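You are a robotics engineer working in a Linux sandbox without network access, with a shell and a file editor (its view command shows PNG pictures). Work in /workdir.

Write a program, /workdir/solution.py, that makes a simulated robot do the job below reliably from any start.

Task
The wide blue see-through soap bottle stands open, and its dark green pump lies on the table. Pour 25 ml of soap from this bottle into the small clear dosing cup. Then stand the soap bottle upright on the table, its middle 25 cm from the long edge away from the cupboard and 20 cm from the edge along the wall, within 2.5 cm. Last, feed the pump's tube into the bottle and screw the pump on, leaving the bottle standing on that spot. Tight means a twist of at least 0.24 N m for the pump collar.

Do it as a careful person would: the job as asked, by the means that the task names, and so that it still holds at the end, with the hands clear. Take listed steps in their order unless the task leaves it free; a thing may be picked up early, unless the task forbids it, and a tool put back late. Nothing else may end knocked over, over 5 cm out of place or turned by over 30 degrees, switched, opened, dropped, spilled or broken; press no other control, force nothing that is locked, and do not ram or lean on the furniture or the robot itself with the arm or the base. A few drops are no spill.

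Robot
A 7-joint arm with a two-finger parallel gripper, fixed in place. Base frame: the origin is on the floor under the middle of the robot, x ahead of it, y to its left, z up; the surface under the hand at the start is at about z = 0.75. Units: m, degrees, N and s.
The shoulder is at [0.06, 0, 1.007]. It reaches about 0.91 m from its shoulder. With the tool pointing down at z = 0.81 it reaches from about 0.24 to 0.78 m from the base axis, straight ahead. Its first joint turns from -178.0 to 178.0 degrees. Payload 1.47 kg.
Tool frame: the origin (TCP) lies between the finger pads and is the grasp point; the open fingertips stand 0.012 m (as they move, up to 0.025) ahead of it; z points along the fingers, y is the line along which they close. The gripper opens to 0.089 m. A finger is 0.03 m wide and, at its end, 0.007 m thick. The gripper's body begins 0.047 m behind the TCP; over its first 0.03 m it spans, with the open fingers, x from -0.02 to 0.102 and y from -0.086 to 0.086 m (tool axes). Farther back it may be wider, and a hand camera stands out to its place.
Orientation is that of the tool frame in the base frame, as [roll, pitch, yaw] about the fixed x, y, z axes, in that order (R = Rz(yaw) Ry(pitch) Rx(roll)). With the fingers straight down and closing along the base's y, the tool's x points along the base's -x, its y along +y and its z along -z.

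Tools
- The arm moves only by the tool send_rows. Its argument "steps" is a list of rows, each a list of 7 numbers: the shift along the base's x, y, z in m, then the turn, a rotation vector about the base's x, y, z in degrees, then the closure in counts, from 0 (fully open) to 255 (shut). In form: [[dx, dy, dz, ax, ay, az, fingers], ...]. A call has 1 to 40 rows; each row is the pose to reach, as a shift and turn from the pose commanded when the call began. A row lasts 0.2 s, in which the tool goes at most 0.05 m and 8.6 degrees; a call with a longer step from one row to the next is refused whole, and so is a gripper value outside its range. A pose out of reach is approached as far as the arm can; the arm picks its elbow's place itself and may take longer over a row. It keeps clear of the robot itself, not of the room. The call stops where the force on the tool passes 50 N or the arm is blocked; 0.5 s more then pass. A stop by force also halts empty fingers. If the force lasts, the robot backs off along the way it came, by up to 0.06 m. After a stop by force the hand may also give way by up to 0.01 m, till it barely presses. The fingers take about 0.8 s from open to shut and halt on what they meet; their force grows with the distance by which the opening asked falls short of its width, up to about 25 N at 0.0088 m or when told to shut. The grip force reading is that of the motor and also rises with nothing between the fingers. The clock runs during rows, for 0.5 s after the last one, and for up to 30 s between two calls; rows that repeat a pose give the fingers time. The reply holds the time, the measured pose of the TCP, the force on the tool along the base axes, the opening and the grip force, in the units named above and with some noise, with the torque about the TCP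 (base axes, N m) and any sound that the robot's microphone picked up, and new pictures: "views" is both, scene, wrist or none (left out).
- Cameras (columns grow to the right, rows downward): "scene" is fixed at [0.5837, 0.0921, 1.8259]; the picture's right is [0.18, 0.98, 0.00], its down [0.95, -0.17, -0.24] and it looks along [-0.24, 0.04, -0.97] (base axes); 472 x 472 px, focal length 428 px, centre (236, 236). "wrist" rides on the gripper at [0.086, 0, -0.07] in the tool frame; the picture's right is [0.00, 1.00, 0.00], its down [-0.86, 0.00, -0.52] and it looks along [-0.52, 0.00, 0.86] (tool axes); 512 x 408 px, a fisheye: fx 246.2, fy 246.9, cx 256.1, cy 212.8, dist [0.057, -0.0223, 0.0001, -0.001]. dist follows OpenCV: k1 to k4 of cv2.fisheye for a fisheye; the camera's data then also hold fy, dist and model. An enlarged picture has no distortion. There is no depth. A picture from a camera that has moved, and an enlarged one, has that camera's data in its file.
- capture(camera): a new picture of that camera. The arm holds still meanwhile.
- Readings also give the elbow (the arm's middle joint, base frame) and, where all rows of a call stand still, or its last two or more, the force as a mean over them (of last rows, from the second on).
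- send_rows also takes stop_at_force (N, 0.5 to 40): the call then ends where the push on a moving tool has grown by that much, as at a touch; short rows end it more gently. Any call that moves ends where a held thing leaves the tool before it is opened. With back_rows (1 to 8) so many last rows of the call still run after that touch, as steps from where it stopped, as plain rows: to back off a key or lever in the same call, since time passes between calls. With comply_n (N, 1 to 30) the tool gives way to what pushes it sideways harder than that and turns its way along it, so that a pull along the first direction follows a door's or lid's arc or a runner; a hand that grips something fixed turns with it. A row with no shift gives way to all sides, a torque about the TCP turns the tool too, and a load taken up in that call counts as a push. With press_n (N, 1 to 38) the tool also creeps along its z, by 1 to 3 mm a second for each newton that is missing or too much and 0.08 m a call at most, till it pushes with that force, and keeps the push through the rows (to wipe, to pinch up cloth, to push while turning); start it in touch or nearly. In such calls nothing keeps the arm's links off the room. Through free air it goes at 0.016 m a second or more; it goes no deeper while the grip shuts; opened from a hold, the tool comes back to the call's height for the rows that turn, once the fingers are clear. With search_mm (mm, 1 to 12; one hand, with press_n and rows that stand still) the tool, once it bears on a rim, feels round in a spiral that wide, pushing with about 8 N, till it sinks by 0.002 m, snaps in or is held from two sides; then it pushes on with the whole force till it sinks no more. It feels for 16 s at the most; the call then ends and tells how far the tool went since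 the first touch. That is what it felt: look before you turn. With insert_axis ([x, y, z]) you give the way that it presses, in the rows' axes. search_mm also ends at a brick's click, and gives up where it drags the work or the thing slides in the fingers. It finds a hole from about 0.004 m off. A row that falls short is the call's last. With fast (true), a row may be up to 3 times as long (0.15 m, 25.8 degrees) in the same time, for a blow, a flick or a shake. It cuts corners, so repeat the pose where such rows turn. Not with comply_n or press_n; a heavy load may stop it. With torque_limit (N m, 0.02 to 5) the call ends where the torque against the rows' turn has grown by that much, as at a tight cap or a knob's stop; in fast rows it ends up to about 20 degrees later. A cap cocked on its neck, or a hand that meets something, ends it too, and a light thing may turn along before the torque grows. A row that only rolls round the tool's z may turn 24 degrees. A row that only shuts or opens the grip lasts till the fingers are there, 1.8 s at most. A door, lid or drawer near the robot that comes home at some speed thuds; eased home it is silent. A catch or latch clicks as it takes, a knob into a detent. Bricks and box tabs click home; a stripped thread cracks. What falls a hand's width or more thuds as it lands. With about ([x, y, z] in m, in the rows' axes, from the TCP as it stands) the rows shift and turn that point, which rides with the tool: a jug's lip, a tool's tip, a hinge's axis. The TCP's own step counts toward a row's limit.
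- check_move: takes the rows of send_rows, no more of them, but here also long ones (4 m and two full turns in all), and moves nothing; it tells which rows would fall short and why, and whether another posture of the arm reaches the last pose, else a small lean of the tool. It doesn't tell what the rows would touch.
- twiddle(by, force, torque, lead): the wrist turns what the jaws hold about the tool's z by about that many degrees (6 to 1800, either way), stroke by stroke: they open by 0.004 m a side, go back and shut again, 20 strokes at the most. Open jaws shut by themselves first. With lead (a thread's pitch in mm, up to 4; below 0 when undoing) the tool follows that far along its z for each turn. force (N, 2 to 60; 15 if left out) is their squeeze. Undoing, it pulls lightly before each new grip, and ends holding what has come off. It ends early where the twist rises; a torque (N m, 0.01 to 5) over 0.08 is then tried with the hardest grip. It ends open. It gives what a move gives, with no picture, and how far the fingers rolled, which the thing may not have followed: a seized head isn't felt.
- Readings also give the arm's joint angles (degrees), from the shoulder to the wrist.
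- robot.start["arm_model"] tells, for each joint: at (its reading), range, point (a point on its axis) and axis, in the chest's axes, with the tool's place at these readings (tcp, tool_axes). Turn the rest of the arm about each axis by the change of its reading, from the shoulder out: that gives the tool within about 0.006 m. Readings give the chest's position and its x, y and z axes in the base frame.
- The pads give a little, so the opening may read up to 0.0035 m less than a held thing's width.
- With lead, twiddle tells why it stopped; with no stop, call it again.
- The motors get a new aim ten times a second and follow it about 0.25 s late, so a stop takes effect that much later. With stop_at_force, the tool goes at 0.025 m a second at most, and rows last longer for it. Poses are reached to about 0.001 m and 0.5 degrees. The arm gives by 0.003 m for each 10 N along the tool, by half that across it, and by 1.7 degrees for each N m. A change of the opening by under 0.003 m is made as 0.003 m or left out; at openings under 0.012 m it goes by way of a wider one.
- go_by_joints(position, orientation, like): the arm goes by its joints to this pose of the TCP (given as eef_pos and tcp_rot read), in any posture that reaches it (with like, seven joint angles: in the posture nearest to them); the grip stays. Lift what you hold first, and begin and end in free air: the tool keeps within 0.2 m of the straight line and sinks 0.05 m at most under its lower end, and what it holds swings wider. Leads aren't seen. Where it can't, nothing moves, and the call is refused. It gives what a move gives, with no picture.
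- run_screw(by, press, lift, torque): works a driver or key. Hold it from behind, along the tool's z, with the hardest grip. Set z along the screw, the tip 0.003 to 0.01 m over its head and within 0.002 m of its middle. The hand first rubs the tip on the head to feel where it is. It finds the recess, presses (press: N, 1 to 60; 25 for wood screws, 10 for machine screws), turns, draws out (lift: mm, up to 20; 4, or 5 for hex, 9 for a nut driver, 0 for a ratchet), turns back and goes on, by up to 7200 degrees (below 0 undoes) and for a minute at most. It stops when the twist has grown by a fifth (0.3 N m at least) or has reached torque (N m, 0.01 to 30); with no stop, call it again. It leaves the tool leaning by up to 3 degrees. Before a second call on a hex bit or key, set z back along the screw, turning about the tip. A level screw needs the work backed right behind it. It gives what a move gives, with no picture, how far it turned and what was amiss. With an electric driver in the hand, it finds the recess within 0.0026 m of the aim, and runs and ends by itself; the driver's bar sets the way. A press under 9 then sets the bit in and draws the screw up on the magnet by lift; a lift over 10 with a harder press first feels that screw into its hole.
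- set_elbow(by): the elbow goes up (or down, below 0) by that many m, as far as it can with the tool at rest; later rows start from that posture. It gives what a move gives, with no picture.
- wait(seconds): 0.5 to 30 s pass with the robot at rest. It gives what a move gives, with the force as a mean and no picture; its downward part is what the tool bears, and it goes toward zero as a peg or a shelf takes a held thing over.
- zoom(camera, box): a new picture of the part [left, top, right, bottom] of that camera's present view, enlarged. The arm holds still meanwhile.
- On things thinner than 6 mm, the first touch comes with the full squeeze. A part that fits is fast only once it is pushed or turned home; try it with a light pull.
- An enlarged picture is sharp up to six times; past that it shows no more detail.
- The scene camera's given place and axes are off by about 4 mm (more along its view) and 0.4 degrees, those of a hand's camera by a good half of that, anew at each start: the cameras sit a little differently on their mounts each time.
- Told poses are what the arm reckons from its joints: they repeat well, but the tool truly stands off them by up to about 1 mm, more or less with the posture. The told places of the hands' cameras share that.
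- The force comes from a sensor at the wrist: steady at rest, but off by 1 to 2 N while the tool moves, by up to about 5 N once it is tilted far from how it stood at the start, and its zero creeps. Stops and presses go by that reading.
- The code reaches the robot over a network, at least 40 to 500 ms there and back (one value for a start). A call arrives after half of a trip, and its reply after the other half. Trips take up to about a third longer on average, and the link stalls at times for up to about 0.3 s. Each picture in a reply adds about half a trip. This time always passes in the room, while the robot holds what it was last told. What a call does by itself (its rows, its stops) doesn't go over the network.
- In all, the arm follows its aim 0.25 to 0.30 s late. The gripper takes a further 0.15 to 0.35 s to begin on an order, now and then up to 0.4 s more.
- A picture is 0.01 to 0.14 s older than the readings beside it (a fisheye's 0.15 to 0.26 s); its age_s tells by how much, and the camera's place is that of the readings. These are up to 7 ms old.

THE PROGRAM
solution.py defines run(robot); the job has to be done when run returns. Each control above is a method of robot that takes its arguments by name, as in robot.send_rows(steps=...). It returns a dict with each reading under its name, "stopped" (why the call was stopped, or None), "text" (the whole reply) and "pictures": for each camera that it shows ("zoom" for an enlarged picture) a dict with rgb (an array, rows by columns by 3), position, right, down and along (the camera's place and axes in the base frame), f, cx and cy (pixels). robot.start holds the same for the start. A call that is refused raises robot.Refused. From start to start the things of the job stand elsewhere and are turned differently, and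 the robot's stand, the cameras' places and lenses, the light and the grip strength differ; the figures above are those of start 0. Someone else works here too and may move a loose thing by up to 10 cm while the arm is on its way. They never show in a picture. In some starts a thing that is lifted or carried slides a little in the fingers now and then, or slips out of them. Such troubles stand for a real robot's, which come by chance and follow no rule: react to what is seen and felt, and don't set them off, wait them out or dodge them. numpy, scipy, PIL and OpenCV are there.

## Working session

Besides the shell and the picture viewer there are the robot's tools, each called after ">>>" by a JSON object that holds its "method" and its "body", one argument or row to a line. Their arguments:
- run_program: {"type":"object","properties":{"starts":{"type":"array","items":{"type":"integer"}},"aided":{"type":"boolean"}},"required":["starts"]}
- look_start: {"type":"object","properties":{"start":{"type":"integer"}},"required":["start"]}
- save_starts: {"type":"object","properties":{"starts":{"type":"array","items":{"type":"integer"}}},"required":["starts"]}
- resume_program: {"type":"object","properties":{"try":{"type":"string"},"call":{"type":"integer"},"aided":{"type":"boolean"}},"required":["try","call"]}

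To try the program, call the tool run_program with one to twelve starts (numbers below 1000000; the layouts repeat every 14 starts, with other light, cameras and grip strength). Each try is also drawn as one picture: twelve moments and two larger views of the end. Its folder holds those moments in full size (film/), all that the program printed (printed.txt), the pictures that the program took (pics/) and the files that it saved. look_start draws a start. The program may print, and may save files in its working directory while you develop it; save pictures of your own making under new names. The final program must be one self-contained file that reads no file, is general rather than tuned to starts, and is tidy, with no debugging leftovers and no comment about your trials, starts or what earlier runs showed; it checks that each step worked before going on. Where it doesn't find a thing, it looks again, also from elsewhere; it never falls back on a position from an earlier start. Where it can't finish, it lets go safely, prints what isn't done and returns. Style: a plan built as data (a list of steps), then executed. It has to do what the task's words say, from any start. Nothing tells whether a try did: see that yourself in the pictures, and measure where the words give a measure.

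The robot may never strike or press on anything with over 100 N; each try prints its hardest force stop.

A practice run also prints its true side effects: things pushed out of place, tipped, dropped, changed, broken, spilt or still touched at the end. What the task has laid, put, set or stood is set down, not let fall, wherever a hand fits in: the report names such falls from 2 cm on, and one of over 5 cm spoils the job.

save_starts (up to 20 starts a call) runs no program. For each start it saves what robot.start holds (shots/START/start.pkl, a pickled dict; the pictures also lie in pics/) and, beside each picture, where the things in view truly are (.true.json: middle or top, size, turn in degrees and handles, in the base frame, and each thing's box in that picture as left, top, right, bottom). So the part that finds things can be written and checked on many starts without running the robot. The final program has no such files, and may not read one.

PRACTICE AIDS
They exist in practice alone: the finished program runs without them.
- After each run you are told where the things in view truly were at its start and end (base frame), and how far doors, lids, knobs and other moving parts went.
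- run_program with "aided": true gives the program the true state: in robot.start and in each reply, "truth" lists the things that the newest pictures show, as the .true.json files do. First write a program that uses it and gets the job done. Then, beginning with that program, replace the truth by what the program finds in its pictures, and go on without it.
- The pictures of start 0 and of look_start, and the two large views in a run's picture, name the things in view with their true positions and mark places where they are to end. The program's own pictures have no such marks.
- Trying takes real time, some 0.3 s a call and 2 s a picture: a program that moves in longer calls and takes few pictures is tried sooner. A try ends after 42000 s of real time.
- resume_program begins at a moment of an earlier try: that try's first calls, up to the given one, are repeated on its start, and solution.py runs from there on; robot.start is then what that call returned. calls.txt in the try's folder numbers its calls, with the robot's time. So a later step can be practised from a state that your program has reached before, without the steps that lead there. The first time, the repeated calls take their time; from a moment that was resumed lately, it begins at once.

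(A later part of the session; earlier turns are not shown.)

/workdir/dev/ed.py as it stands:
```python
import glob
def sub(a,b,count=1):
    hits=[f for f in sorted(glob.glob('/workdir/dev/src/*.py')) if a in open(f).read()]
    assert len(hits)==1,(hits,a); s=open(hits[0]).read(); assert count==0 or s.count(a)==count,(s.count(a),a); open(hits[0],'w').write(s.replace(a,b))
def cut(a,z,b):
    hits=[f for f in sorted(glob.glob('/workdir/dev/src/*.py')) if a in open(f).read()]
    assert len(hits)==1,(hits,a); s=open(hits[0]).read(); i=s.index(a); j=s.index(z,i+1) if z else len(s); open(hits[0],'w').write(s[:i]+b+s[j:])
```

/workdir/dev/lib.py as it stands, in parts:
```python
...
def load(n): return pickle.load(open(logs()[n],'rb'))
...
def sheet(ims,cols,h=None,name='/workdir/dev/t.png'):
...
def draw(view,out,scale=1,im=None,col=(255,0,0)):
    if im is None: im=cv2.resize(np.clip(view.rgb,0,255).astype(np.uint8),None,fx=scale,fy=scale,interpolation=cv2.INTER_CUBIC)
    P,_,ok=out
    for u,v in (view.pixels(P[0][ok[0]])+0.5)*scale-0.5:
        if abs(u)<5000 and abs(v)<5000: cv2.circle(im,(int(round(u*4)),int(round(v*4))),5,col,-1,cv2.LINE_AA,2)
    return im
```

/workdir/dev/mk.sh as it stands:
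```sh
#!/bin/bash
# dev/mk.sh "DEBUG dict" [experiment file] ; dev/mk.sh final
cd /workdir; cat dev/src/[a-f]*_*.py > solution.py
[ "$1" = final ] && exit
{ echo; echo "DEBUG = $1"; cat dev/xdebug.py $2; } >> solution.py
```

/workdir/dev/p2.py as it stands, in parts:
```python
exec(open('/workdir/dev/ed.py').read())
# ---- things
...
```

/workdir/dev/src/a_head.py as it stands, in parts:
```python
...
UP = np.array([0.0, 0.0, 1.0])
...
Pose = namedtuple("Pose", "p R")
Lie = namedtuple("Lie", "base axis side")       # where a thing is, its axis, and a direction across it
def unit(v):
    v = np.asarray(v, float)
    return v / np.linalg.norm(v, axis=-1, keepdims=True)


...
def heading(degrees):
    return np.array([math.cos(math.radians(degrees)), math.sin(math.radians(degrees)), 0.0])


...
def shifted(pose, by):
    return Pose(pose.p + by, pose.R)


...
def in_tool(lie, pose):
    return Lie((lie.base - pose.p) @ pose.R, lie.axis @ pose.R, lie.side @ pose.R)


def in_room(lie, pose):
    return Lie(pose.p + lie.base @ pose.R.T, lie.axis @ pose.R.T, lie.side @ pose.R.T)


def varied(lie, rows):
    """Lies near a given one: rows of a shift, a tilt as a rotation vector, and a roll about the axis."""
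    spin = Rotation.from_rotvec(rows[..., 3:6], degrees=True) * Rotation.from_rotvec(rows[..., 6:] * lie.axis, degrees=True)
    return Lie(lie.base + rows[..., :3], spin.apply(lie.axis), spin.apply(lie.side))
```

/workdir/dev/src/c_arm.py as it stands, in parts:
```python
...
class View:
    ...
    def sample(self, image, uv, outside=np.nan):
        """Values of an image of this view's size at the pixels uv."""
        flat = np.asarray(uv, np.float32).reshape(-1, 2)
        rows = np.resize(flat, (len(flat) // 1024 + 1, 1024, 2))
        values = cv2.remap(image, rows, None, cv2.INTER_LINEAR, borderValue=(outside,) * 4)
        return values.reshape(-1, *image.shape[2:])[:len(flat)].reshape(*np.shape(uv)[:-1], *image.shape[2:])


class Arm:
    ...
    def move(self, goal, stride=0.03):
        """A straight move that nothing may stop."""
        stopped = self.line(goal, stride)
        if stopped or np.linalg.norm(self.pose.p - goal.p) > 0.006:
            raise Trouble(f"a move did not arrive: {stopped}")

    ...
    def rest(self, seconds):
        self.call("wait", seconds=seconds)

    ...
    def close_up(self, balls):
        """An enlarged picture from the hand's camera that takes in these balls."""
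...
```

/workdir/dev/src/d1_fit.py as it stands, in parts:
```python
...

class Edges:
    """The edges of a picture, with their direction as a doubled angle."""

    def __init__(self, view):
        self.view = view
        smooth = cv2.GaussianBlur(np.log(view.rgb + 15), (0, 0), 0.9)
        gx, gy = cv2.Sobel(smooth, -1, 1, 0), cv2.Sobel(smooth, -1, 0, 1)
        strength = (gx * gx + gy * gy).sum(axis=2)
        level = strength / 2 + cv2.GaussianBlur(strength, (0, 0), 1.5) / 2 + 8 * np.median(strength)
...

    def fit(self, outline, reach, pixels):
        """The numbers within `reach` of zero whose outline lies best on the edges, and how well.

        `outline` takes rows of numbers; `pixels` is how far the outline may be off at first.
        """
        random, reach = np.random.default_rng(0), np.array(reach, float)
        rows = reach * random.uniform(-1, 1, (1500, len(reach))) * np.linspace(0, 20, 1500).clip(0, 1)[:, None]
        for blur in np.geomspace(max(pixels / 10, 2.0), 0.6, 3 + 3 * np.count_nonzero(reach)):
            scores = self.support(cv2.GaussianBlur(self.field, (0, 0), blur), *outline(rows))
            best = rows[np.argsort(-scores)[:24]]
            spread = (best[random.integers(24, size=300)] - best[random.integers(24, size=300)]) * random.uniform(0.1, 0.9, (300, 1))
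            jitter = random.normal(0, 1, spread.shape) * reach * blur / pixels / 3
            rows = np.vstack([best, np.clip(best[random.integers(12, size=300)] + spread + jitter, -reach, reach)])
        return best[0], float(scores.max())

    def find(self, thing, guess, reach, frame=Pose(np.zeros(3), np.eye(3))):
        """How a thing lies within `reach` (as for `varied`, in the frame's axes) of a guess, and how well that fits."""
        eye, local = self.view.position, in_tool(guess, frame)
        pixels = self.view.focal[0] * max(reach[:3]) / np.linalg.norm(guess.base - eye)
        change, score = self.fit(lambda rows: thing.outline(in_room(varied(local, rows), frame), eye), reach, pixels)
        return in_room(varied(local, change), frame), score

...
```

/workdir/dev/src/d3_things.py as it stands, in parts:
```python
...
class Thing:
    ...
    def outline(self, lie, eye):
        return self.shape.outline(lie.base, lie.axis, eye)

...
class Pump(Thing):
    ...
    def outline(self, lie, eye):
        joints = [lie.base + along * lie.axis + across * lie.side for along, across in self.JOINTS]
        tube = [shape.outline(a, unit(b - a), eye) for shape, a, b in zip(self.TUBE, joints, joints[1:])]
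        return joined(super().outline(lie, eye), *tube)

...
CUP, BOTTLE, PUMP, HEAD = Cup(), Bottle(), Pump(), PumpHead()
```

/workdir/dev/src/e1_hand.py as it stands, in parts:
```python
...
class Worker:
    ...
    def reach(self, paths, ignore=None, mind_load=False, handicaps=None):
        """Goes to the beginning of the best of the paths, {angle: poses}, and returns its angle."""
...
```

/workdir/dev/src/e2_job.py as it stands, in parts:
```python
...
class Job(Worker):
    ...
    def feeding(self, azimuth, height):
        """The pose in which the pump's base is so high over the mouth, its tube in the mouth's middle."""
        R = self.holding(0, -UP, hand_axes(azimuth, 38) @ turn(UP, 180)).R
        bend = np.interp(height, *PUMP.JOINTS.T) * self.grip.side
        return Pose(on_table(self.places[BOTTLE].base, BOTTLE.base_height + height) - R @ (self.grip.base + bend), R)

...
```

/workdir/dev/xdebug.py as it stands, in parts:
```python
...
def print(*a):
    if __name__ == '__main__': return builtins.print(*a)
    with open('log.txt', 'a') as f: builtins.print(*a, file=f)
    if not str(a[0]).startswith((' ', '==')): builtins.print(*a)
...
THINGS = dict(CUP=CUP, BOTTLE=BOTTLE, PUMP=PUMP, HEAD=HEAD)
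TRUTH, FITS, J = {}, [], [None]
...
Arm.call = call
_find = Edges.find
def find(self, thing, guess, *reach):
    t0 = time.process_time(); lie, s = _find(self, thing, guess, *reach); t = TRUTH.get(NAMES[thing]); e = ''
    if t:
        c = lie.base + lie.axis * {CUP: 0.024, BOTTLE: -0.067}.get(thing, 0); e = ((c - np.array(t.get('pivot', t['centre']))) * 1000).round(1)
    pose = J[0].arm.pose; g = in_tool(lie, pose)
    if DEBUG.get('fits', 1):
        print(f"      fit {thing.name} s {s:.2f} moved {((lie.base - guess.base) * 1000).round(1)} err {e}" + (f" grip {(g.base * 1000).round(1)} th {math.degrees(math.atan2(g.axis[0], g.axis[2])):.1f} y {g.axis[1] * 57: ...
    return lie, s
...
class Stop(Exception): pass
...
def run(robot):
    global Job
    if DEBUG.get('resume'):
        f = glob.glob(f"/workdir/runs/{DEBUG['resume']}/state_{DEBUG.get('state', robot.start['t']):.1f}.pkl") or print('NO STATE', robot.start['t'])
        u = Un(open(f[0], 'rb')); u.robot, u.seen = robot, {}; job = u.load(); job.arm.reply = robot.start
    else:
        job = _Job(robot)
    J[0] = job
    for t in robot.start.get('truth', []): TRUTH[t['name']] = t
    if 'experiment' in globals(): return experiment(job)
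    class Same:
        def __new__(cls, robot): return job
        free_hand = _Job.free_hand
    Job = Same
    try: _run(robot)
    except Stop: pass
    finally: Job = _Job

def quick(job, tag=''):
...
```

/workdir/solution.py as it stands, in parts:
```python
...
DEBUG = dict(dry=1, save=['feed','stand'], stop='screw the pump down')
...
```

View /workdir/dev/t.png

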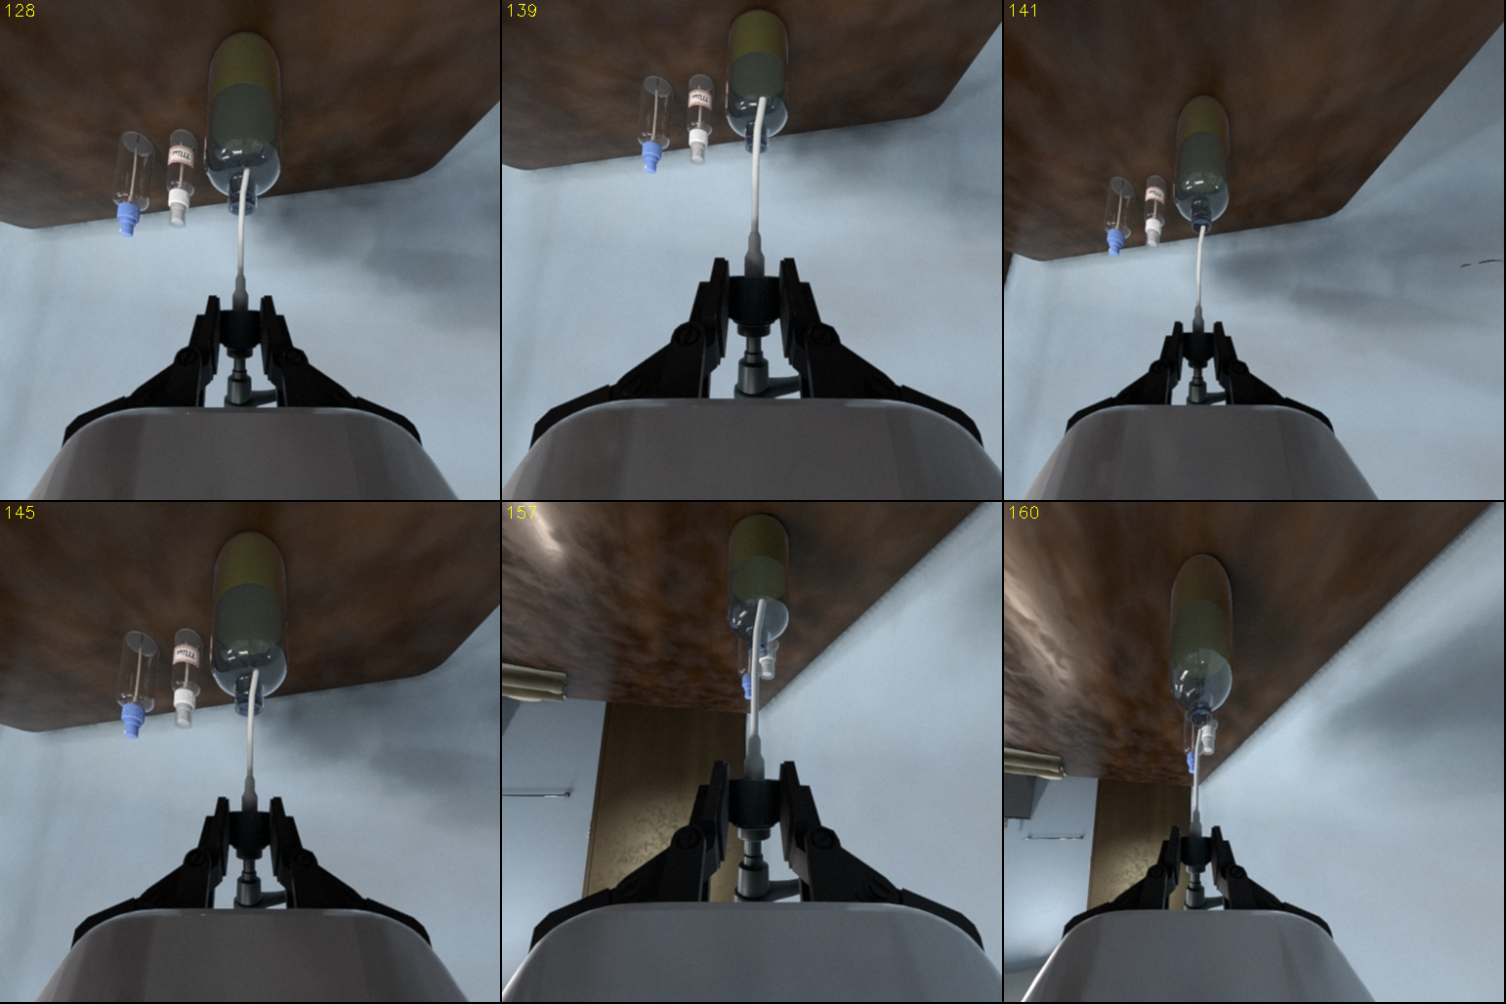

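```bash
cd /workdir && python3 - <<'E'
import json,glob
f=sorted(glob.glob('shots/2/pics/*scene*.true.json'))[0]
d=json.load(open(f))
d=d if isinstance(d,list) else d.get('things',d)
for t in d:
    if 'pump' in t['name']: print(t)
E
grep -n "state\|saved" runs/024_start2/log.txt | head -3; grep -n " 118\.\| 117\." runs/024_start2/calls.txt | head
```

```text
{'name': 'soap pump bottle', 'centre': [0.521, 0.189, 0.817], 'size': [0.065, 0.065, 0.134], 'yaw': -136.0, 'tilt': 0, 'foot_top_z': [0.75, 0.884], 'box': [202, 263, 241, 310]}
{'name': 'soap pump', 'centre': [0.706, 0.201, 0.76], 'handles': [[0.702, 0.189, 0.759]], 'moves': 'slides', 'axis': [0.02, 0.99, 0.11], 'now': -0.0, 'shut_open': [0.0, 0.011], 'box': [221, 390, 238, 418]}
{'name': 'pump swivel', 'centre': [0.703, 0.222, 0.763], 'moves': 'turns', 'axis': [-0.02, -0.99, -0.11], 'pivot': [0.703, 0.224, 0.763], 'now': -0.0, 'shut_open': [0.0, 360.0], 'box': [238, 391, 242, 402]}
{'name': 'pump collar', 'centre': [0.704, 0.289, 0.771], 'size': [0.028, 0.027, 0.129], 'yaw': 0.0, 'tilt': 97, 'foot_top_z': [0.747, 0.794], 'box': [241, 388, 318, 405]}
25:   saved 95.4
37:   saved 130.4
51:   saved 164.3
81:81 118.3 s send_rows
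82:82 118.4 s zoom
```

```bash
cd /workdir && python3 - <<'E'
s=open('dev/xdebug.py').read()
s=s.replace("    if 'experiment' in globals(): return experiment(job)\n","    if 'experiment' in globals() and not DEBUG.get('stop'): return experiment(job)\n")
s=s.replace("    except Stop: pass\n","    except Stop:\n        if 'experiment' in globals(): experiment(job)\n")
s=s.replace("    if DEBUG.get('fits', 1):\n","    if thing.name in DEBUG.get('keep', ()): keep(self.view, thing=[k for k in THINGS if THINGS[k] is thing][0], guess=list(guess), found=list(lie), held=J[0].held is thing, score=s)\n    if DEBUG.get('fits', 1):\n")
s=s.replace("_find = Edges.find\n","""KEPT = [0]
def keep(view, **k):
    KEPT[0] += 1; d = dict(view.__dict__); d['rgb'] = d['rgb'].astype(np.uint8)
    pickle.dump(dict(view=d, pose=list(J[0].arm.pose), truth=dict(TRUTH), t=J[0].arm.reply['t'], cam=J[0].arm.camera_error, **k), open(f'keep_{KEPT[0]:03d}.pkl', 'wb'))
_find = Edges.find
""")
open('dev/xdebug.py','w').write(s)
E
cat > dev/x4.py <<'E'
def experiment(job):
    arm = job.arm
    heights = (0.138, 0.10, 0.055, 0.031)
    azimuth = job.reach({a: [shifted(job.feeding(a, 0.15), -0.08 * heading(a)), *(job.feeding(a, h) for h in (*heights, 0.005))]
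                              for a in range(-180, 180, 15)}, ignore=BOTTLE)
    for k in range(2):
        arm.rest(0.5)
        lie = in_room(job.grip, arm.pose); b = PUMP.balls(lie)
        for tag, balls in dict(whole=b, near=b[:3], far=b[4:], mouth=BOTTLE.balls(job.places[BOTTLE])[2:], bottle=BOTTLE.balls(job.places[BOTTLE])).items():
            keep(arm.close_up(balls), tag=f'{tag}{k}', guess=list(lie), bottle=list(job.places[BOTTLE]))
        if k == 0: arm.move(job.feeding(azimuth, 0.145), 0.015)
E
dev/mk.sh "dict(dry=1, save=['pick up the pump'], stop='feed the tube into the bottle', keep=['pump'])" dev/x4.py; python3 -c "import solution"
```

```text
(no output)
```

>>> {"method": "run_program", "body": {
  "starts": [2,3,4,6,7,9],
  "aided": true
}}

```text
start 2: the program ran to its end; ended at 132 s after 100 calls; force stops 0; side effects: soap bottle/cap is still touched; picture: runs/025_start2/film.png
truly, at the start (base frame, m): soap pump bottle middle [0.521, 0.189, 0.817], turned -136.0 degrees; dosing cup middle [0.529, 0.003, 0.774], turned 134.0 degrees; table top top [0.75, 0.025, 0.75], turned 0.0 degrees; jar lid middle [0.64, -0.15, 0.779], turned 0.0 degrees; travel jar middle [0.64, -0.15, 0.766], turned 0.0 degrees; soap pump middle [0.706, 0.201, 0.76], slid to -0.0 (shut 0.0, open 0.011); pump swivel middle [0.703, 0.222, 0.763], turned to -0.0 degrees (shut 0.0, open 360.0); pump collar middle [0.704, 0.289, 0.771], turned 0.0 degrees; bottle cap middle [0.65, -0.28, 0.831], turned -85.0 degrees
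truly, at the end (base frame, m): soap pump bottle middle [0.533, 0.454, 0.817], turned 164.0 degrees; dosing cup middle [0.529, 0.003, 0.774], turned 134.0 degrees; table top top [0.75, 0.025, 0.75], turned 0.0 degrees; pump swivel middle [0.528, 0.452, 1.033], turned to -0.0 degrees (shut 0.0, open 360.0); pump collar middle [0.531, 0.451, 0.966], turned 63.0 degrees; soap pump middle [0.529, 0.456, 1.054], slid to -0.0 (shut 0.0, open 0.011); white spray button middle [0.623, 0.496, 0.859], slid to -0.0 (shut 0.0, open 0.005); spray hood middle [0.623, 0.496, 0.856], turned -25.0 degrees; spray top middle [0.623, 0.496, 0.803], turned -25.0 degrees; blue spray button middle [0.685, 0.486, 0.874], slid to -0.0 (shut 0.0, open 0.005); spray top middle [0.685, 0.486, 0.811], turned 20.0 degrees; slim spray bottle middle [0.623, 0.496, 0.795], turned -25.0 degrees; tall spray bottle middle [0.685, 0.486, 0.803], turned 20.0 degrees
truly, parts that move: soap pump slides from 0 (shut) to 11 (open) mm: -0 at the start, -0 to -0 on the way, -0 at the end; pump swivel turns from 0 (shut) to 360 (open) degrees: -0 at the start, -0 to -0 on the way, -0 at the end; white spray button slides from 0 (shut) to 5 (open) mm: -0 at the start, -0 to -0 on the way, -0 at the end; blue spray button slides from 0 (shut) to 5 (open) mm: -0 at the start, -0 to -0 on the way, -0 at the end

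start 3: the program ran to its end; ended at 143 s after 102 calls; force stops 0; side effects: soap bottle/cap is still touched; picture: runs/025_start3/film.png
truly, at the start (base frame, m): soap pump bottle middle [0.397, 0.227, 0.817], turned -99.0 degrees; dosing cup middle [0.481, 0.243, 0.774], turned -113.0 degrees; table top top [0.75, -0.025, 0.75], turned 0.0 degrees; jar lid middle [0.64, -0.2, 0.779], turned 0.0 degrees
truly, at the end (base frame, m): soap pump bottle middle [0.534, 0.408, 0.817], turned -100.0 degrees; dosing cup middle [0.481, 0.243, 0.774], turned -113.0 degrees; table top top [0.75, -0.025, 0.75], turned 0.0 degrees; pump swivel middle [0.541, 0.405, 1.034], turned to -0.0 degrees (shut 0.0, open 360.0); pump collar middle [0.54, 0.407, 0.966], turned -177.0 degrees; soap pump middle [0.537, 0.405, 1.054], slid to -0.0 (shut 0.0, open 0.011); spray top middle [0.854, 0.446, 0.803], turned -25.0 degrees; slim spray bottle middle [0.854, 0.446, 0.795], turned -25.0 degrees
truly, parts that move: white spray button slides from 0 (shut) to 5 (open) mm: -0 at the start, -0 to -0 on the way, -0 at the end; blue spray button slides from 0 (shut) to 5 (open) mm: -0 at the start, -0 to -0 on the way, -0 at the end; soap pump slides from 0 (shut) to 11 (open) mm: -0 at the start, -0 to -0 on the way, -0 at the end; pump swivel turns from 0 (shut) to 360 (open) degrees: -0 at the start, -0 to -0 on the way, -0 at the end

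start 4: the program ran to its end; ended at 191 s after 101 calls; force stops 0; side effects: soap bottle/cap is still touched; picture: runs/025_start4/film.png
truly, at the start (base frame, m): soap pump bottle middle [0.541, 0.112, 0.817], turned -10.0 degrees; dosing cup middle [0.416, -0.035, 0.774], turned -1.0 degrees; table top top [0.7, -0.075, 0.75], turned 0.0 degrees; jar lid middle [0.59, -0.25, 0.779], turned 0.0 degrees; travel jar middle [0.59, -0.25, 0.766], turned 0.0 degrees; bottle cap middle [0.6, -0.38, 0.831], turned -85.0 degrees; medium travel bottle middle [0.6, -0.38, 0.793], turned -85.0 degrees; bottle cap middle [0.69, -0.385, 0.831], turned -95.0 degrees; sponge middle [0.72, -0.25, 0.766]; soap pump middle [0.656, 0.101, 0.76], slid to -0.0 (shut 0.0, open 0.011); pump swivel middle [0.653, 0.122, 0.763], turned to -0.0 degrees (shut 0.0, open 360.0); medium travel bottle middle [0.69, -0.385, 0.793], turned -95.0 degrees
truly, at the end (base frame, m): soap pump bottle middle [0.484, 0.36, 0.817], turned 28.0 degrees; dosing cup middle [0.416, -0.035, 0.774], turned -1.0 degrees; table top top [0.7, -0.075, 0.75], turned 0.0 degrees; pump swivel middle [0.486, 0.362, 1.034], turned to 0.0 degrees (shut 0.0, open 360.0); pump collar middle [0.487, 0.36, 0.967], turned -162.0 degrees; soap pump middle [0.482, 0.361, 1.054], slid to -0.0 (shut 0.0, open 0.011); white spray button middle [0.699, 0.281, 0.859], slid to -0.0 (shut 0.0, open 0.005); blue spray button middle [0.761, 0.271, 0.874], slid to -0.0 (shut 0.0, open 0.005); spray top middle [0.761, 0.271, 0.811], turned 20.0 degrees; tall spray bottle middle [0.761, 0.271, 0.803], turned 20.0 degrees
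truly, parts that move: soap pump slides from 0 (shut) to 11 (open) mm: -0 at the start, -0 to -0 on the way, -0 at the end; pump swivel turns from 0 (shut) to 360 (open) degrees: -0 at the start, -0 to -0 on the way, 0 at the end; white spray button slides from 0 (shut) to 5 (open) mm: -0 at the start, -0 to -0 on the way, -0 at the end; blue spray button slides from 0 (shut) to 5 (open) mm: -0 at the start, -0 to -0 on the way, -0 at the end

start 6: the program ran to its end; ended at 139 s after 102 calls; force stops 0; side effects: soap bottle/cap is still touched; picture: runs/025_start6/film.png
truly, at the start (base frame, m): soap pump bottle middle [0.41, 0.057, 0.817], turned 158.0 degrees; dosing cup middle [0.506, 0.082, 0.774], turned 87.0 degrees; table top top [0.75, -0.025, 0.75], turned 0.0 degrees
truly, at the end (base frame, m): soap pump bottle middle [0.535, 0.407, 0.817], turned 172.0 degrees; dosing cup middle [0.506, 0.082, 0.774], turned 87.0 degrees; table top top [0.75, -0.025, 0.75], turned 0.0 degrees; pump swivel middle [0.536, 0.409, 1.035], turned to 0.0 degrees (shut 0.0, open 360.0); pump collar middle [0.536, 0.41, 0.967], turned -163.0 degrees; soap pump middle [0.532, 0.407, 1.055], slid to -0.0 (shut 0.0, open 0.011); white spray button middle [0.749, 0.277, 0.859], slid to -0.0 (shut 0.0, open 0.005); spray top middle [0.749, 0.277, 0.803], turned -25.0 degrees; blue spray button middle [0.811, 0.267, 0.874], slid to -0.0 (shut 0.0, open 0.005); slim spray bottle middle [0.749, 0.277, 0.795], turned -25.0 degrees; spray top middle [0.811, 0.267, 0.811], turned 20.0 degrees; tall spray bottle middle [0.811, 0.267, 0.803], turned 20.0 degrees
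truly, parts that move: white spray button slides from 0 (shut) to 5 (open) mm: -0 at the start, -0 to -0 on the way, -0 at the end; blue spray button slides from 0 (shut) to 5 (open) mm: -0 at the start, -0 to -0 on the way, -0 at the end; soap pump slides from 0 (shut) to 11 (open) mm: -0 at the start, -0 to -0 on the way, -0 at the end; pump swivel turns from 0 (shut) to 360 (open) degrees: -0 at the start, -0 to -0 on the way, 0 at the end

start 7: the program ran to its end; ended at 142 s after 96 calls; force stops 0; side effects: soap bottle/cap is still touched; picture: runs/025_start7/film.png
truly, at the start (base frame, m): soap pump bottle middle [0.615, 0.453, 0.817], turned 126.0 degrees; dosing cup middle [0.469, 0.05, 0.774], turned -58.0 degrees; table top top [0.7, 0.025, 0.75], turned 0.0 degrees
truly, at the end (base frame, m): soap pump bottle middle [0.484, 0.454, 0.817], turned 141.0 degrees; dosing cup middle [0.469, 0.05, 0.774], turned -58.0 degrees; table top top [0.7, 0.025, 0.75], turned 0.0 degrees; pump swivel middle [0.49, 0.459, 1.035], turned to -0.0 degrees (shut 0.0, open 360.0); pump collar middle [0.489, 0.458, 0.967], turned -177.0 degrees; soap pump middle [0.485, 0.459, 1.055], slid to -0.0 (shut 0.0, open 0.011); white spray button middle [0.699, 0.582, 0.859], slid to -0.0 (shut 0.0, open 0.005); spray hood middle [0.699, 0.582, 0.856], turned -25.0 degrees; spray top middle [0.699, 0.582, 0.803], turned -25.0 degrees; blue spray button middle [0.761, 0.572, 0.874], slid to -0.0 (shut 0.0, open 0.005); slim spray bottle middle [0.699, 0.582, 0.795], turned -25.0 degrees; spray top middle [0.761, 0.572, 0.811], turned 20.0 degrees; tall spray bottle middle [0.761, 0.572, 0.803], turned 20.0 degrees
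truly, parts that move: white spray button slides from 0 (shut) to 5 (open) mm: -0 at the start, -0 to -0 on the way, -0 at the end; blue spray button slides from 0 (shut) to 5 (open) mm: -0 at the start, -0 to -0 on the way, -0 at the end; soap pump slides from 0 (shut) to 11 (open) mm: -0 at the start, -0 to -0 on the way, -0 at the end; pump swivel turns from 0 (shut) to 360 (open) degrees: -0 at the start, -0 to -0 on the way, -0 at the end

start 9: the program ran to its end; ended at 120 s after 67 calls; force stops 0; side effects: none; picture: runs/025_start9/film.png
truly, at the start (base frame, m): soap pump bottle middle [0.577, 0.412, 0.817], turned 158.0 degrees; dosing cup middle [0.755, 0.079, 0.774], turned -37.0 degrees; table top top [0.7, 0.025, 0.75], turned 0.0 degrees
truly, at the end (base frame, m): soap pump bottle middle [0.577, 0.412, 0.817], turned 67.0 degrees; dosing cup middle [0.755, 0.079, 0.774], turned -37.0 degrees; table top top [0.7, 0.025, 0.75], turned 0.0 degrees; pump collar middle [0.654, 0.289, 0.771], turned 0.0 degrees; pump swivel middle [0.653, 0.222, 0.763], turned to -0.0 degrees (shut 0.0, open 360.0); soap pump middle [0.656, 0.201, 0.76], slid to -0.0 (shut 0.0, open 0.011); white spray button middle [0.78, 0.496, 0.859], slid to -0.0 (shut 0.0, open 0.005); spray hood middle [0.78, 0.496, 0.856], turned -25.0 degrees; spray top middle [0.78, 0.496, 0.803], turned -25.0 degrees; slim spray bottle middle [0.78, 0.496, 0.795], turned -25.0 degrees; blue spray button middle [0.841, 0.486, 0.874], slid to -0.0 (shut 0.0, open 0.005); spray top middle [0.841, 0.486, 0.811], turned 20.0 degrees; tall spray bottle middle [0.841, 0.486, 0.803], turned 20.0 degrees
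truly, parts that move: white spray button slides from 0 (shut) to 5 (open) mm: -0 at the start, -0 to -0 on the way, -0 at the end; blue spray button slides from 0 (shut) to 5 (open) mm: -0 at the start, -0 to -0 on the way, -0 at the end; soap pump slides from 0 (shut) to 11 (open) mm: -0 at the start, -0 to -0 on the way, -0 at the end; pump swivel turns from 0 (shut) to 360 (open) degrees: -0 at the start, -0 to -0 on the way, -0 at the end
pour the dose into the cup: the arm finds no free way there
pour the dose into the cup: the arm finds no free way there
pour the dose into the cup: the arm finds no free way there
pour the dose into the cup: the arm finds no free way there
pour the dose into the cup: the arm finds no free way there
pour the dose into the cup: the arm finds no free way there
Not done: pick up the bottle; pour the dose into the cup; find the pump; pick up the pump; feed the tube into the bottle; screw the pump down; tighten the collar; check the work and take the hand away
```

```bash
cd /workdir && cut -c1-200 runs/025_start9/log.txt | sed -n '/pick up the bottle/,$p' | head -24; cat > dev/v26.py <<'E'
exec(open('/workdir/dev/lib.py').read())
def kept(run):
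    out=[]
    for f in sorted(glob.glob(f'/workdir/runs/{run}/keep_*.pkl')):
        d=pickle.load(open(f,'rb')); v=object.__new__(View); v.__dict__.update(d['view']); v.rgb=v.rgb.astype(np.float32); d['view']=v; d['pose']=Pose(*d['pose']); d['guess']=Lie(*d['guess']); out.append(d)
    return out
def true_pump(d):
    s,c,h=d['truth']['pump swivel'],d['truth']['pump collar'],d['truth']['soap pump']
    ax=-unit(s['axis']); base=np.array(s['pivot']); return Lie(base,ax,unit(np.cross(ax,np.cross(d['guess'].side,ax))))
def th(g): return math.degrees(math.atan2(g.axis[0],g.axis[2]))
if __name__=='__main__' and len(sys.argv)>1:
  for n in (2,3,4,6,7):
    for d in kept(f'025_start{n}'):
        if d.get('held') or d.get('tag','').startswith('whole'):
            t=in_tool(true_pump(d),d['pose']); g=in_tool(Lie(*d['found']) if 'found' in d else d['guess'],d['pose'])
            print(n,d.get('tag','lift'),'true',(t.base*1000).round(1),round(th(t),1),round(t.axis[1]*57,1),'| est',(g.base*1000).round(1),round(th(g),1),round(g.axis[1]*57,1),g.side.round(1),(d['cam']*1000).round(1))
E
python3 dev/v26.py 1
```

```text
== pick up the bottle t 65.2
      fit soap bottle s 0.67 moved [-0.3  1.2 -1.8] err [ 0.1  0.8 -3.7] 0.6s
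      fit soap bottle s 0.80 moved [-0.6 -0.5  3.9] err [-0.5  0.3  0.2] 0.6s
      fit soap bottle s 0.72 moved [ 0.4  0.3 -0.2] err [-0.1  0.6 -0. ] 0.7s
      fit soap bottle s 0.69 moved [-0.6  0.7 -1.7] err [-0.6  0.9 -1.9] grip [ 45.4  -0.  -25.8] th 124.4 y -0.2 [-0.5 -0.2 -0.8] 1.1s
== pour the dose into the cup t 84.9
pour the dose into the cup: the arm finds no free way there
== pour the dose into the cup t 88.8
pour the dose into the cup: the arm finds no free way there
== pour the dose into the cup t 90.8
pour the dose into the cup: the arm finds no free way there
== pour the dose into the cup t 92.9
pour the dose into the cup: the arm finds no free way there
== pour the dose into the cup t 95.0
pour the dose into the cup: the arm finds no free way there
== pour the dose into the cup t 97.1
pour the dose into the cup: the arm finds no free way there
== let go t 99.2
      fit soap bottle s 0.69 moved [-1.8  0.6  1.3] err [ 0.3 -0.1 -1. ] grip [ 45.6  -1.1 -27.7] th 125.3 y -0.0 [-0.6 -0.3 -0.8] 1.1s
   send_rows{'stop_at_force': 3.5} t 111.7 p [0.5735, 0.4114, 0.8305] rot [-179.9, -54.5, 15.1] F [-1.1, -0.4, -0.5] T [0.09, -0.15, 0.01] w 0.0621 27.2 stopped in row 9: the force on the tool changed
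      fit soap bottle s 0.77 moved [ 0.5 -1.1 -0.9] err [ 0.5 -0.5 -0.9] 0.8s
Not done: pick up the bottle; pour the dose into the cup; find the pump; pick up the pump; feed the tube into the bottle; screw the pump down; tighten the collar; check the work and take the hand away
2 lift true [-15.6   0.5   7.9] 51.3 -0.4 | est [-17.2   0.6  12.5] 54.0 -0.4 [ 0.   1.  -0.1] [-4.6  0.8  5.4]
2 whole0 true [-15.1   0.4   7.2] 51.4 -0.3 | est [-17.2   0.6  12.5] 54.0 -0.4 [ 0.   1.  -0.1] [-4.6  0.8  5.4]
2 whole1 true [-15.9   0.3   6.9] 51.4 -0.3 | est [-17.2   0.6  12.5] 54.0 -0.4 [ 0.   1.  -0.1] [-4.6  0.8  5.4]
3 lift true [-16.5  -0.4   7.4] 51.0 1.2 | est [-15.9   1.4  11.4] 52.3 0.8 [ 0.1  1.  -0.2] [-1.2 -2.6  1.9]
3 whole0 true [-15.2  -0.6   7.3] 50.9 1.0 | est [-15.9   1.4  11.4] 52.3 0.8 [ 0.1  1.  -0.2] [-1.2 -2.6  1.9]
3 whole1 true [-14.8  -0.5   6.8] 50.8 0.8 | est [-15.9   1.4  11.4] 52.3 0.8 [ 0.1  1.  -0.2] [-1.2 -2.6  1.9]
4 lift true [-16.4  -0.2   7.7] 51.4 -0.6 | est [-15.3  -0.8  10.4] 52.1 -0.4 [ 0.2  0.9 -0.3] [-1.9 -1.7 -4.2]
4 whole0 true [-15.8   0.2   7.2] 54.0 -0.1 | est [-15.3  -0.8  10.4] 52.1 -0.4 [ 0.2  0.9 -0.3] [-1.9 -1.7 -4.2]
4 whole1 true [-16.2  -0.2   7.6] 53.6 -0.0 | est [-15.3  -0.8  10.4] 52.1 -0.4 [ 0.2  0.9 -0.3] [-1.9 -1.7 -4.2]
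6 lift true [-14.4   1.    7.5] 51.4 -1.3 | est [-15.5  -0.7  11.5] 51.8 -0.9 [ 0.3  0.9 -0.4] [3.4 1.6 1.4]
6 whole0 true [-17.    0.1   8.2] 51.1 -1.4 | est [-15.5  -0.7  11.5] 51.8 -0.9 [ 0.3  0.9 -0.4] [3.4 1.6 1.4]
6 whole1 true [-16.7   0.4   8.5] 51.1 -1.1 | est [-15.5  -0.7  11.5] 51.8 -0.9 [ 0.3  0.9 -0.4] [3.4 1.6 1.4]
7 lift true [-15.7  -0.6   7.2] 50.5 0.5 | est [-14.    1.5   9.7] 50.3 0.3 [ 0.3  0.9 -0.4] [ 1.2 -3.  -0.9]
7 whole0 true [-16.3  -0.3   7.3] 51.0 0.6 | est [-14.    1.5   9.7] 50.3 0.3 [ 0.3  0.9 -0.4] [ 1.2 -3.  -0.9]
7 whole1 true [-16.   -0.6   7.5] 50.9 0.5 | est [-14.    1.5   9.7] 50.3 0.3 [ 0.3  0.9 -0.4] [ 1.2 -3.  -0.9]
```

```bash
cd /workdir && cat > dev/v27.py <<'E'
exec(open('/workdir/dev/v26.py').read().split("if __name__")[0])
ims=[]
for n in (2,6):
    K={d.get('tag'):d for d in kept(f'025_start{n}')}
    for tag in ('near1','whole1','far1'):
        d=K[tag]; t=true_pump(d); t=t._replace(base=t.base+0.0023*t.axis, side=d['pose'].R[:,1])
        v=d['view']; v.rgb=255*(v.rgb/255)**0.6
        ims.append(draw(v,PUMP.outline(t,v.position)))
        print(tag,v.rgb.shape,v.focal)
sheet(ims,3,520)
E
python3 dev/v27.py
```

```text
near1 (512, 512, 3) [450.3 450.3]
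whole1 (512, 512, 3) [258.2 258.2]
far1 (512, 512, 3) [1010.8 1010.8]
near1 (512, 512, 3) [441.9 441.9]
whole1 (512, 512, 3) [256.9 256.9]
far1 (512, 512, 3) [1037. 1037.]
```

View /workdir/dev/t.png

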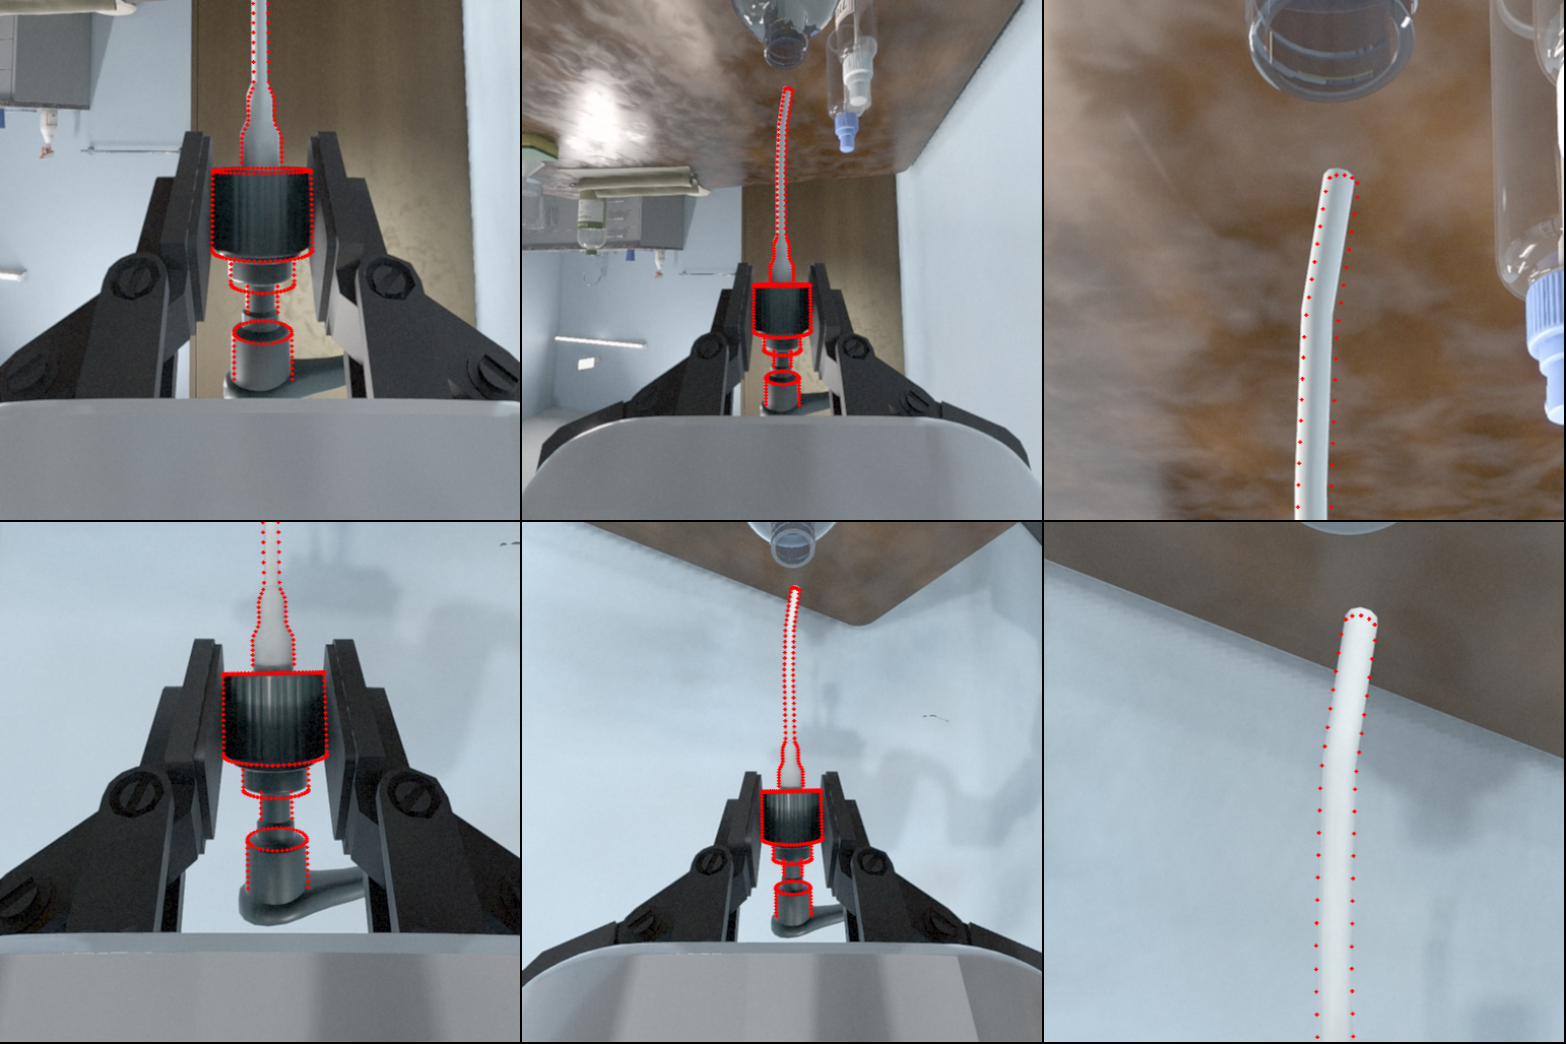

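```bash
cd /workdir && cat > dev/p3.py <<'E'
exec(open('/workdir/dev/ed.py').read())
cut('class Edges:','    def fit(self, outline','''def edge_field(view):
    """The edges of a picture, with their direction as a doubled angle."""
    smooth = cv2.GaussianBlur(np.log(view.rgb + 15), (0, 0), 0.9)
    gx, gy = cv2.Sobel(smooth, -1, 1, 0), cv2.Sobel(smooth, -1, 0, 1)
    strength = (gx * gx + gy * gy).sum(axis=2)
    level = strength / 2 + cv2.GaussianBlur(strength, (0, 0), 1.5) / 2 + 8 * np.median(strength)
    return np.dstack([(gx * gx - gy * gy).sum(axis=2), 2 * (gx * gy).sum(axis=2)]) / level[..., None]


class Edges:
    """The edges in one or more pictures taken from the same place."""

    def __init__(self, *views):
        self.views, self.fields = views, [edge_field(view) for view in views]
        self.eye, self.focal = views[0].position, max(view.focal[0] for view in views)

    def support(self, blur, points, across, shows):
        """How well each outline lies along edges, from -1 to 1."""
        points, across = points[shows], 1e-4 * unit(across[shows] + 1e-12)
        found, values = np.full(len(points), np.nan), np.full(shows.shape, np.nan)
        for view, field in zip(self.views, self.fields):
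            todo = np.isnan(found)
            uv = view.pixels(points[todo])
            du, dv = unit(view.pixels(points[todo] + across[todo]) - uv + 1e-12).T
            edge = view.sample(cv2.GaussianBlur(field, (0, 0), blur), uv)
            found[todo] = edge[:, 0] * (du * du - dv * dv) + 2 * edge[:, 1] * du * dv
        values[shows] = found
        return np.nansum(values, axis=1) / np.maximum(np.isfinite(values).sum(axis=1), 1 + shows.sum(axis=1) / 2)

''')
sub("self.support(cv2.GaussianBlur(self.field, (0, 0), blur), *outline(rows))","self.support(blur, *outline(rows))")
sub('''        eye, local = self.view.position, in_tool(guess, frame)
        pixels = self.view.focal[0] * max(reach[:3]) / np.linalg.norm(guess.base - eye)
        change, score = self.fit(lambda rows: thing.outline(in_room(varied(local, rows), frame), eye), reach, pixels)''','''        local = in_tool(guess, frame)
        pixels = self.focal * max(reach[:3]) / np.linalg.norm(guess.base - self.eye)
        change, score = self.fit(lambda rows: thing.outline(in_room(varied(local, rows), frame), self.eye), reach, pixels)''')
E
python3 dev/p3.py; sed -i 's/keep(self.view, thing/keep(self.views[0], thing/' dev/xdebug.py
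cat > dev/v28.py <<'E'
exec(open('/workdir/dev/v26.py').read().split("if __name__")[0])
def tip(l): return l.base+0.1259*l.axis+0.0042*l.side
for n in (2,3,4,6,7):
    K={d.get('tag'):d for d in kept(f'025_start{n}')}
    for k in '01':
        d=K['near'+k]; t=true_pump(d); P=d['pose']; t=t._replace(base=t.base+0.0023*t.axis, side=unit(np.cross(t.axis,np.cross(P.R[:,1],t.axis))))
        g=d['guess']; g=g._replace(side=unit(np.cross(g.axis,np.cross(P.R[:,1],g.axis))))
        s=f'{n} {k}'
        for name,views in (('whole',['whole']),('n+f',['near','far']),):
            t0=time.time()
            l,sc=Edges(*[K[v+k]['view'] for v in views]).find(PUMP,g,(0.014,0.004,0.014,4,20,4,0),P)
            h=unit(P.R[:,2]*[1,1,0]); F=np.array([h,np.cross(UP,h),UP])
            s+=f' | {name} s {sc:.2f} base {(F@(l.base-t.base)*1000).round(1)} tip {(F@(tip(l)-tip(t))*1000).round(1)} {time.time()-t0:.1f}s'
        print(s)
E
python3 dev/v28.py
```

```text
2 0 | whole s 0.67 base [ 4.6 -0.3 -0.2] tip [ 0.4 -0.3 -0.3] 1.4s | n+f s 0.70 base [ 4.  -0.4 -0.3] tip [ 0.2 -0.3 -0.4] 1.2s
2 1 | whole s 0.68 base [ 4.2 -0.5 -0.9] tip [ 0.1 -0.6 -1. ] 1.1s | n+f s 0.70 base [ 3.8 -0.5 -0.9] tip [-0.1 -0.6 -1. ] 1.3s
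3 0 | whole s 0.71 base [ 3.3  0.5 -0.1] tip [-0.8 -0.3 -0.2] 1.1s | n+f s 0.71 base [ 3.   0.7 -0. ] tip [-0.9 -0.5 -0.1] 1.3s
3 1 | whole s 0.67 base [ 3.8  0.6 -0.2] tip [-0.4  0.5 -0.2] 1.6s | n+f s 0.69 base [ 3.2  0.6 -0.3] tip [-0.7  0.1 -0.3] 1.3s
4 0 | whole s 0.63 base [4.5 0.9 1. ] tip [8.  0.3 0.9] 1.7s | n+f s 0.56 base [3.4 0.8 0.7] tip [6.1 0.5 0.6] 1.2s
4 1 | whole s 0.61 base [ 0.9  1.  -0.1] tip [13.8  0.2  0.1] 1.0s | n+f s 0.55 base [3.2 0.9 0.5] tip [6.3 0.4 0.4] 1.6s
6 0 | whole s 0.68 base [ 3.6 -0.1 -0.7] tip [-1.6  0.8 -0.7] 2.0s | n+f s 0.70 base [ 3.  -0.2 -0.8] tip [-1.3  0.8 -0.7] 2.5s
6 1 | whole s 0.67 base [ 3.8 -0.2 -0.1] tip [-1.4  0.4 -0.1] 1.4s | n+f s 0.68 base [ 3.2 -0.2 -0.2] tip [-1.1  0.2 -0.2] 1.6s
7 0 | whole s 0.71 base [ 3.3  1.7 -0. ] tip [0.2 0.8 0. ] 1.2s | n+f s 0.71 base [ 3.2  1.6 -0. ] tip [-0.1  0.5  0. ] 2.0s
7 1 | whole s 0.65 base [4.5 2.  0.7] tip [6.4 1.2 0.7] 1.3s | n+f s 0.69 base [3.3 2.  0.2] tip [-0.   0.8  0.3] 1.3s
```

```bash
cd /workdir && cat > dev/v29.py <<'E'
exec(open('/workdir/dev/v26.py').read().split("if __name__")[0])
ims=[]
for n,tags in ((4,('far0','far1')),(7,('near1',))):
    K={d.get('tag'):d for d in kept(f'025_start{n}')}
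    for tag in tags:
        d=K[tag]; t=true_pump(d); P=d['pose']; t=t._replace(base=t.base+0.0023*t.axis, side=unit(np.cross(t.axis,np.cross(P.R[:,1],t.axis))))
        g=d['guess']; g=g._replace(side=unit(np.cross(g.axis,np.cross(P.R[:,1],g.axis))))
        l,sc=Edges(*[K[v+tag[-1]]['view'] for v in ('near','far')]).find(PUMP,g,(0.014,0.004,0.014,4,20,4,0),P)
        v=d['view']; v.rgb=255*(v.rgb/255)**0.6
        S=1 if n==4 else 3
        im=draw(v,PUMP.outline(l,v.position),S,col=(0,255,0))
        ims.append(im if n==4 else im[150:1250,480:1080])
sheet([np.vstack(ims[:2]),ims[2]],2)
for n in (2,3,4,6,7):
    K={d.get('tag'):d for d in kept(f'025_start{n}')}; s=str(n)
    for tag in ('bottle0','bottle1'):
        d=K[tag]; P=d['pose']; t=np.array(d['truth']['soap pump bottle']['centre'])+0.067*UP
        l,sc=Edges(K['mouth'+tag[-1]]['view'],d['view']).find(BOTTLE,Lie(*d['bottle']),(0.015,0.015,0.01,0,0,0,0))
        h=unit(P.R[:,2]*[1,1,0]); F=np.array([h,np.cross(UP,h),UP]); s+=f' | {sc:.2f} {(F@(l.base-t)*1000).round(1)}'
    print(s)
E
python3 dev/v29.py
```

```text
2 | 0.46 [ 1.1  0.1 -0.9] | 0.48 [ 1.6  0.2 -1.5]
3 | 0.60 [ 1.   0.1 -0.7] | 0.72 [ 0.4  0.4 -1. ]
4 | 0.57 [ 0.7  1.1 -0.3] | 0.59 [ 0.6  0.9 -0.6]
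6 | 0.59 [ 1.7  0.3 -1.8] | 0.72 [-1.1  0.1  0.4]
7 | 0.54 [ 2.8 -0.3 -1.4] | 0.79 [-0.   0.3  0.7]
```

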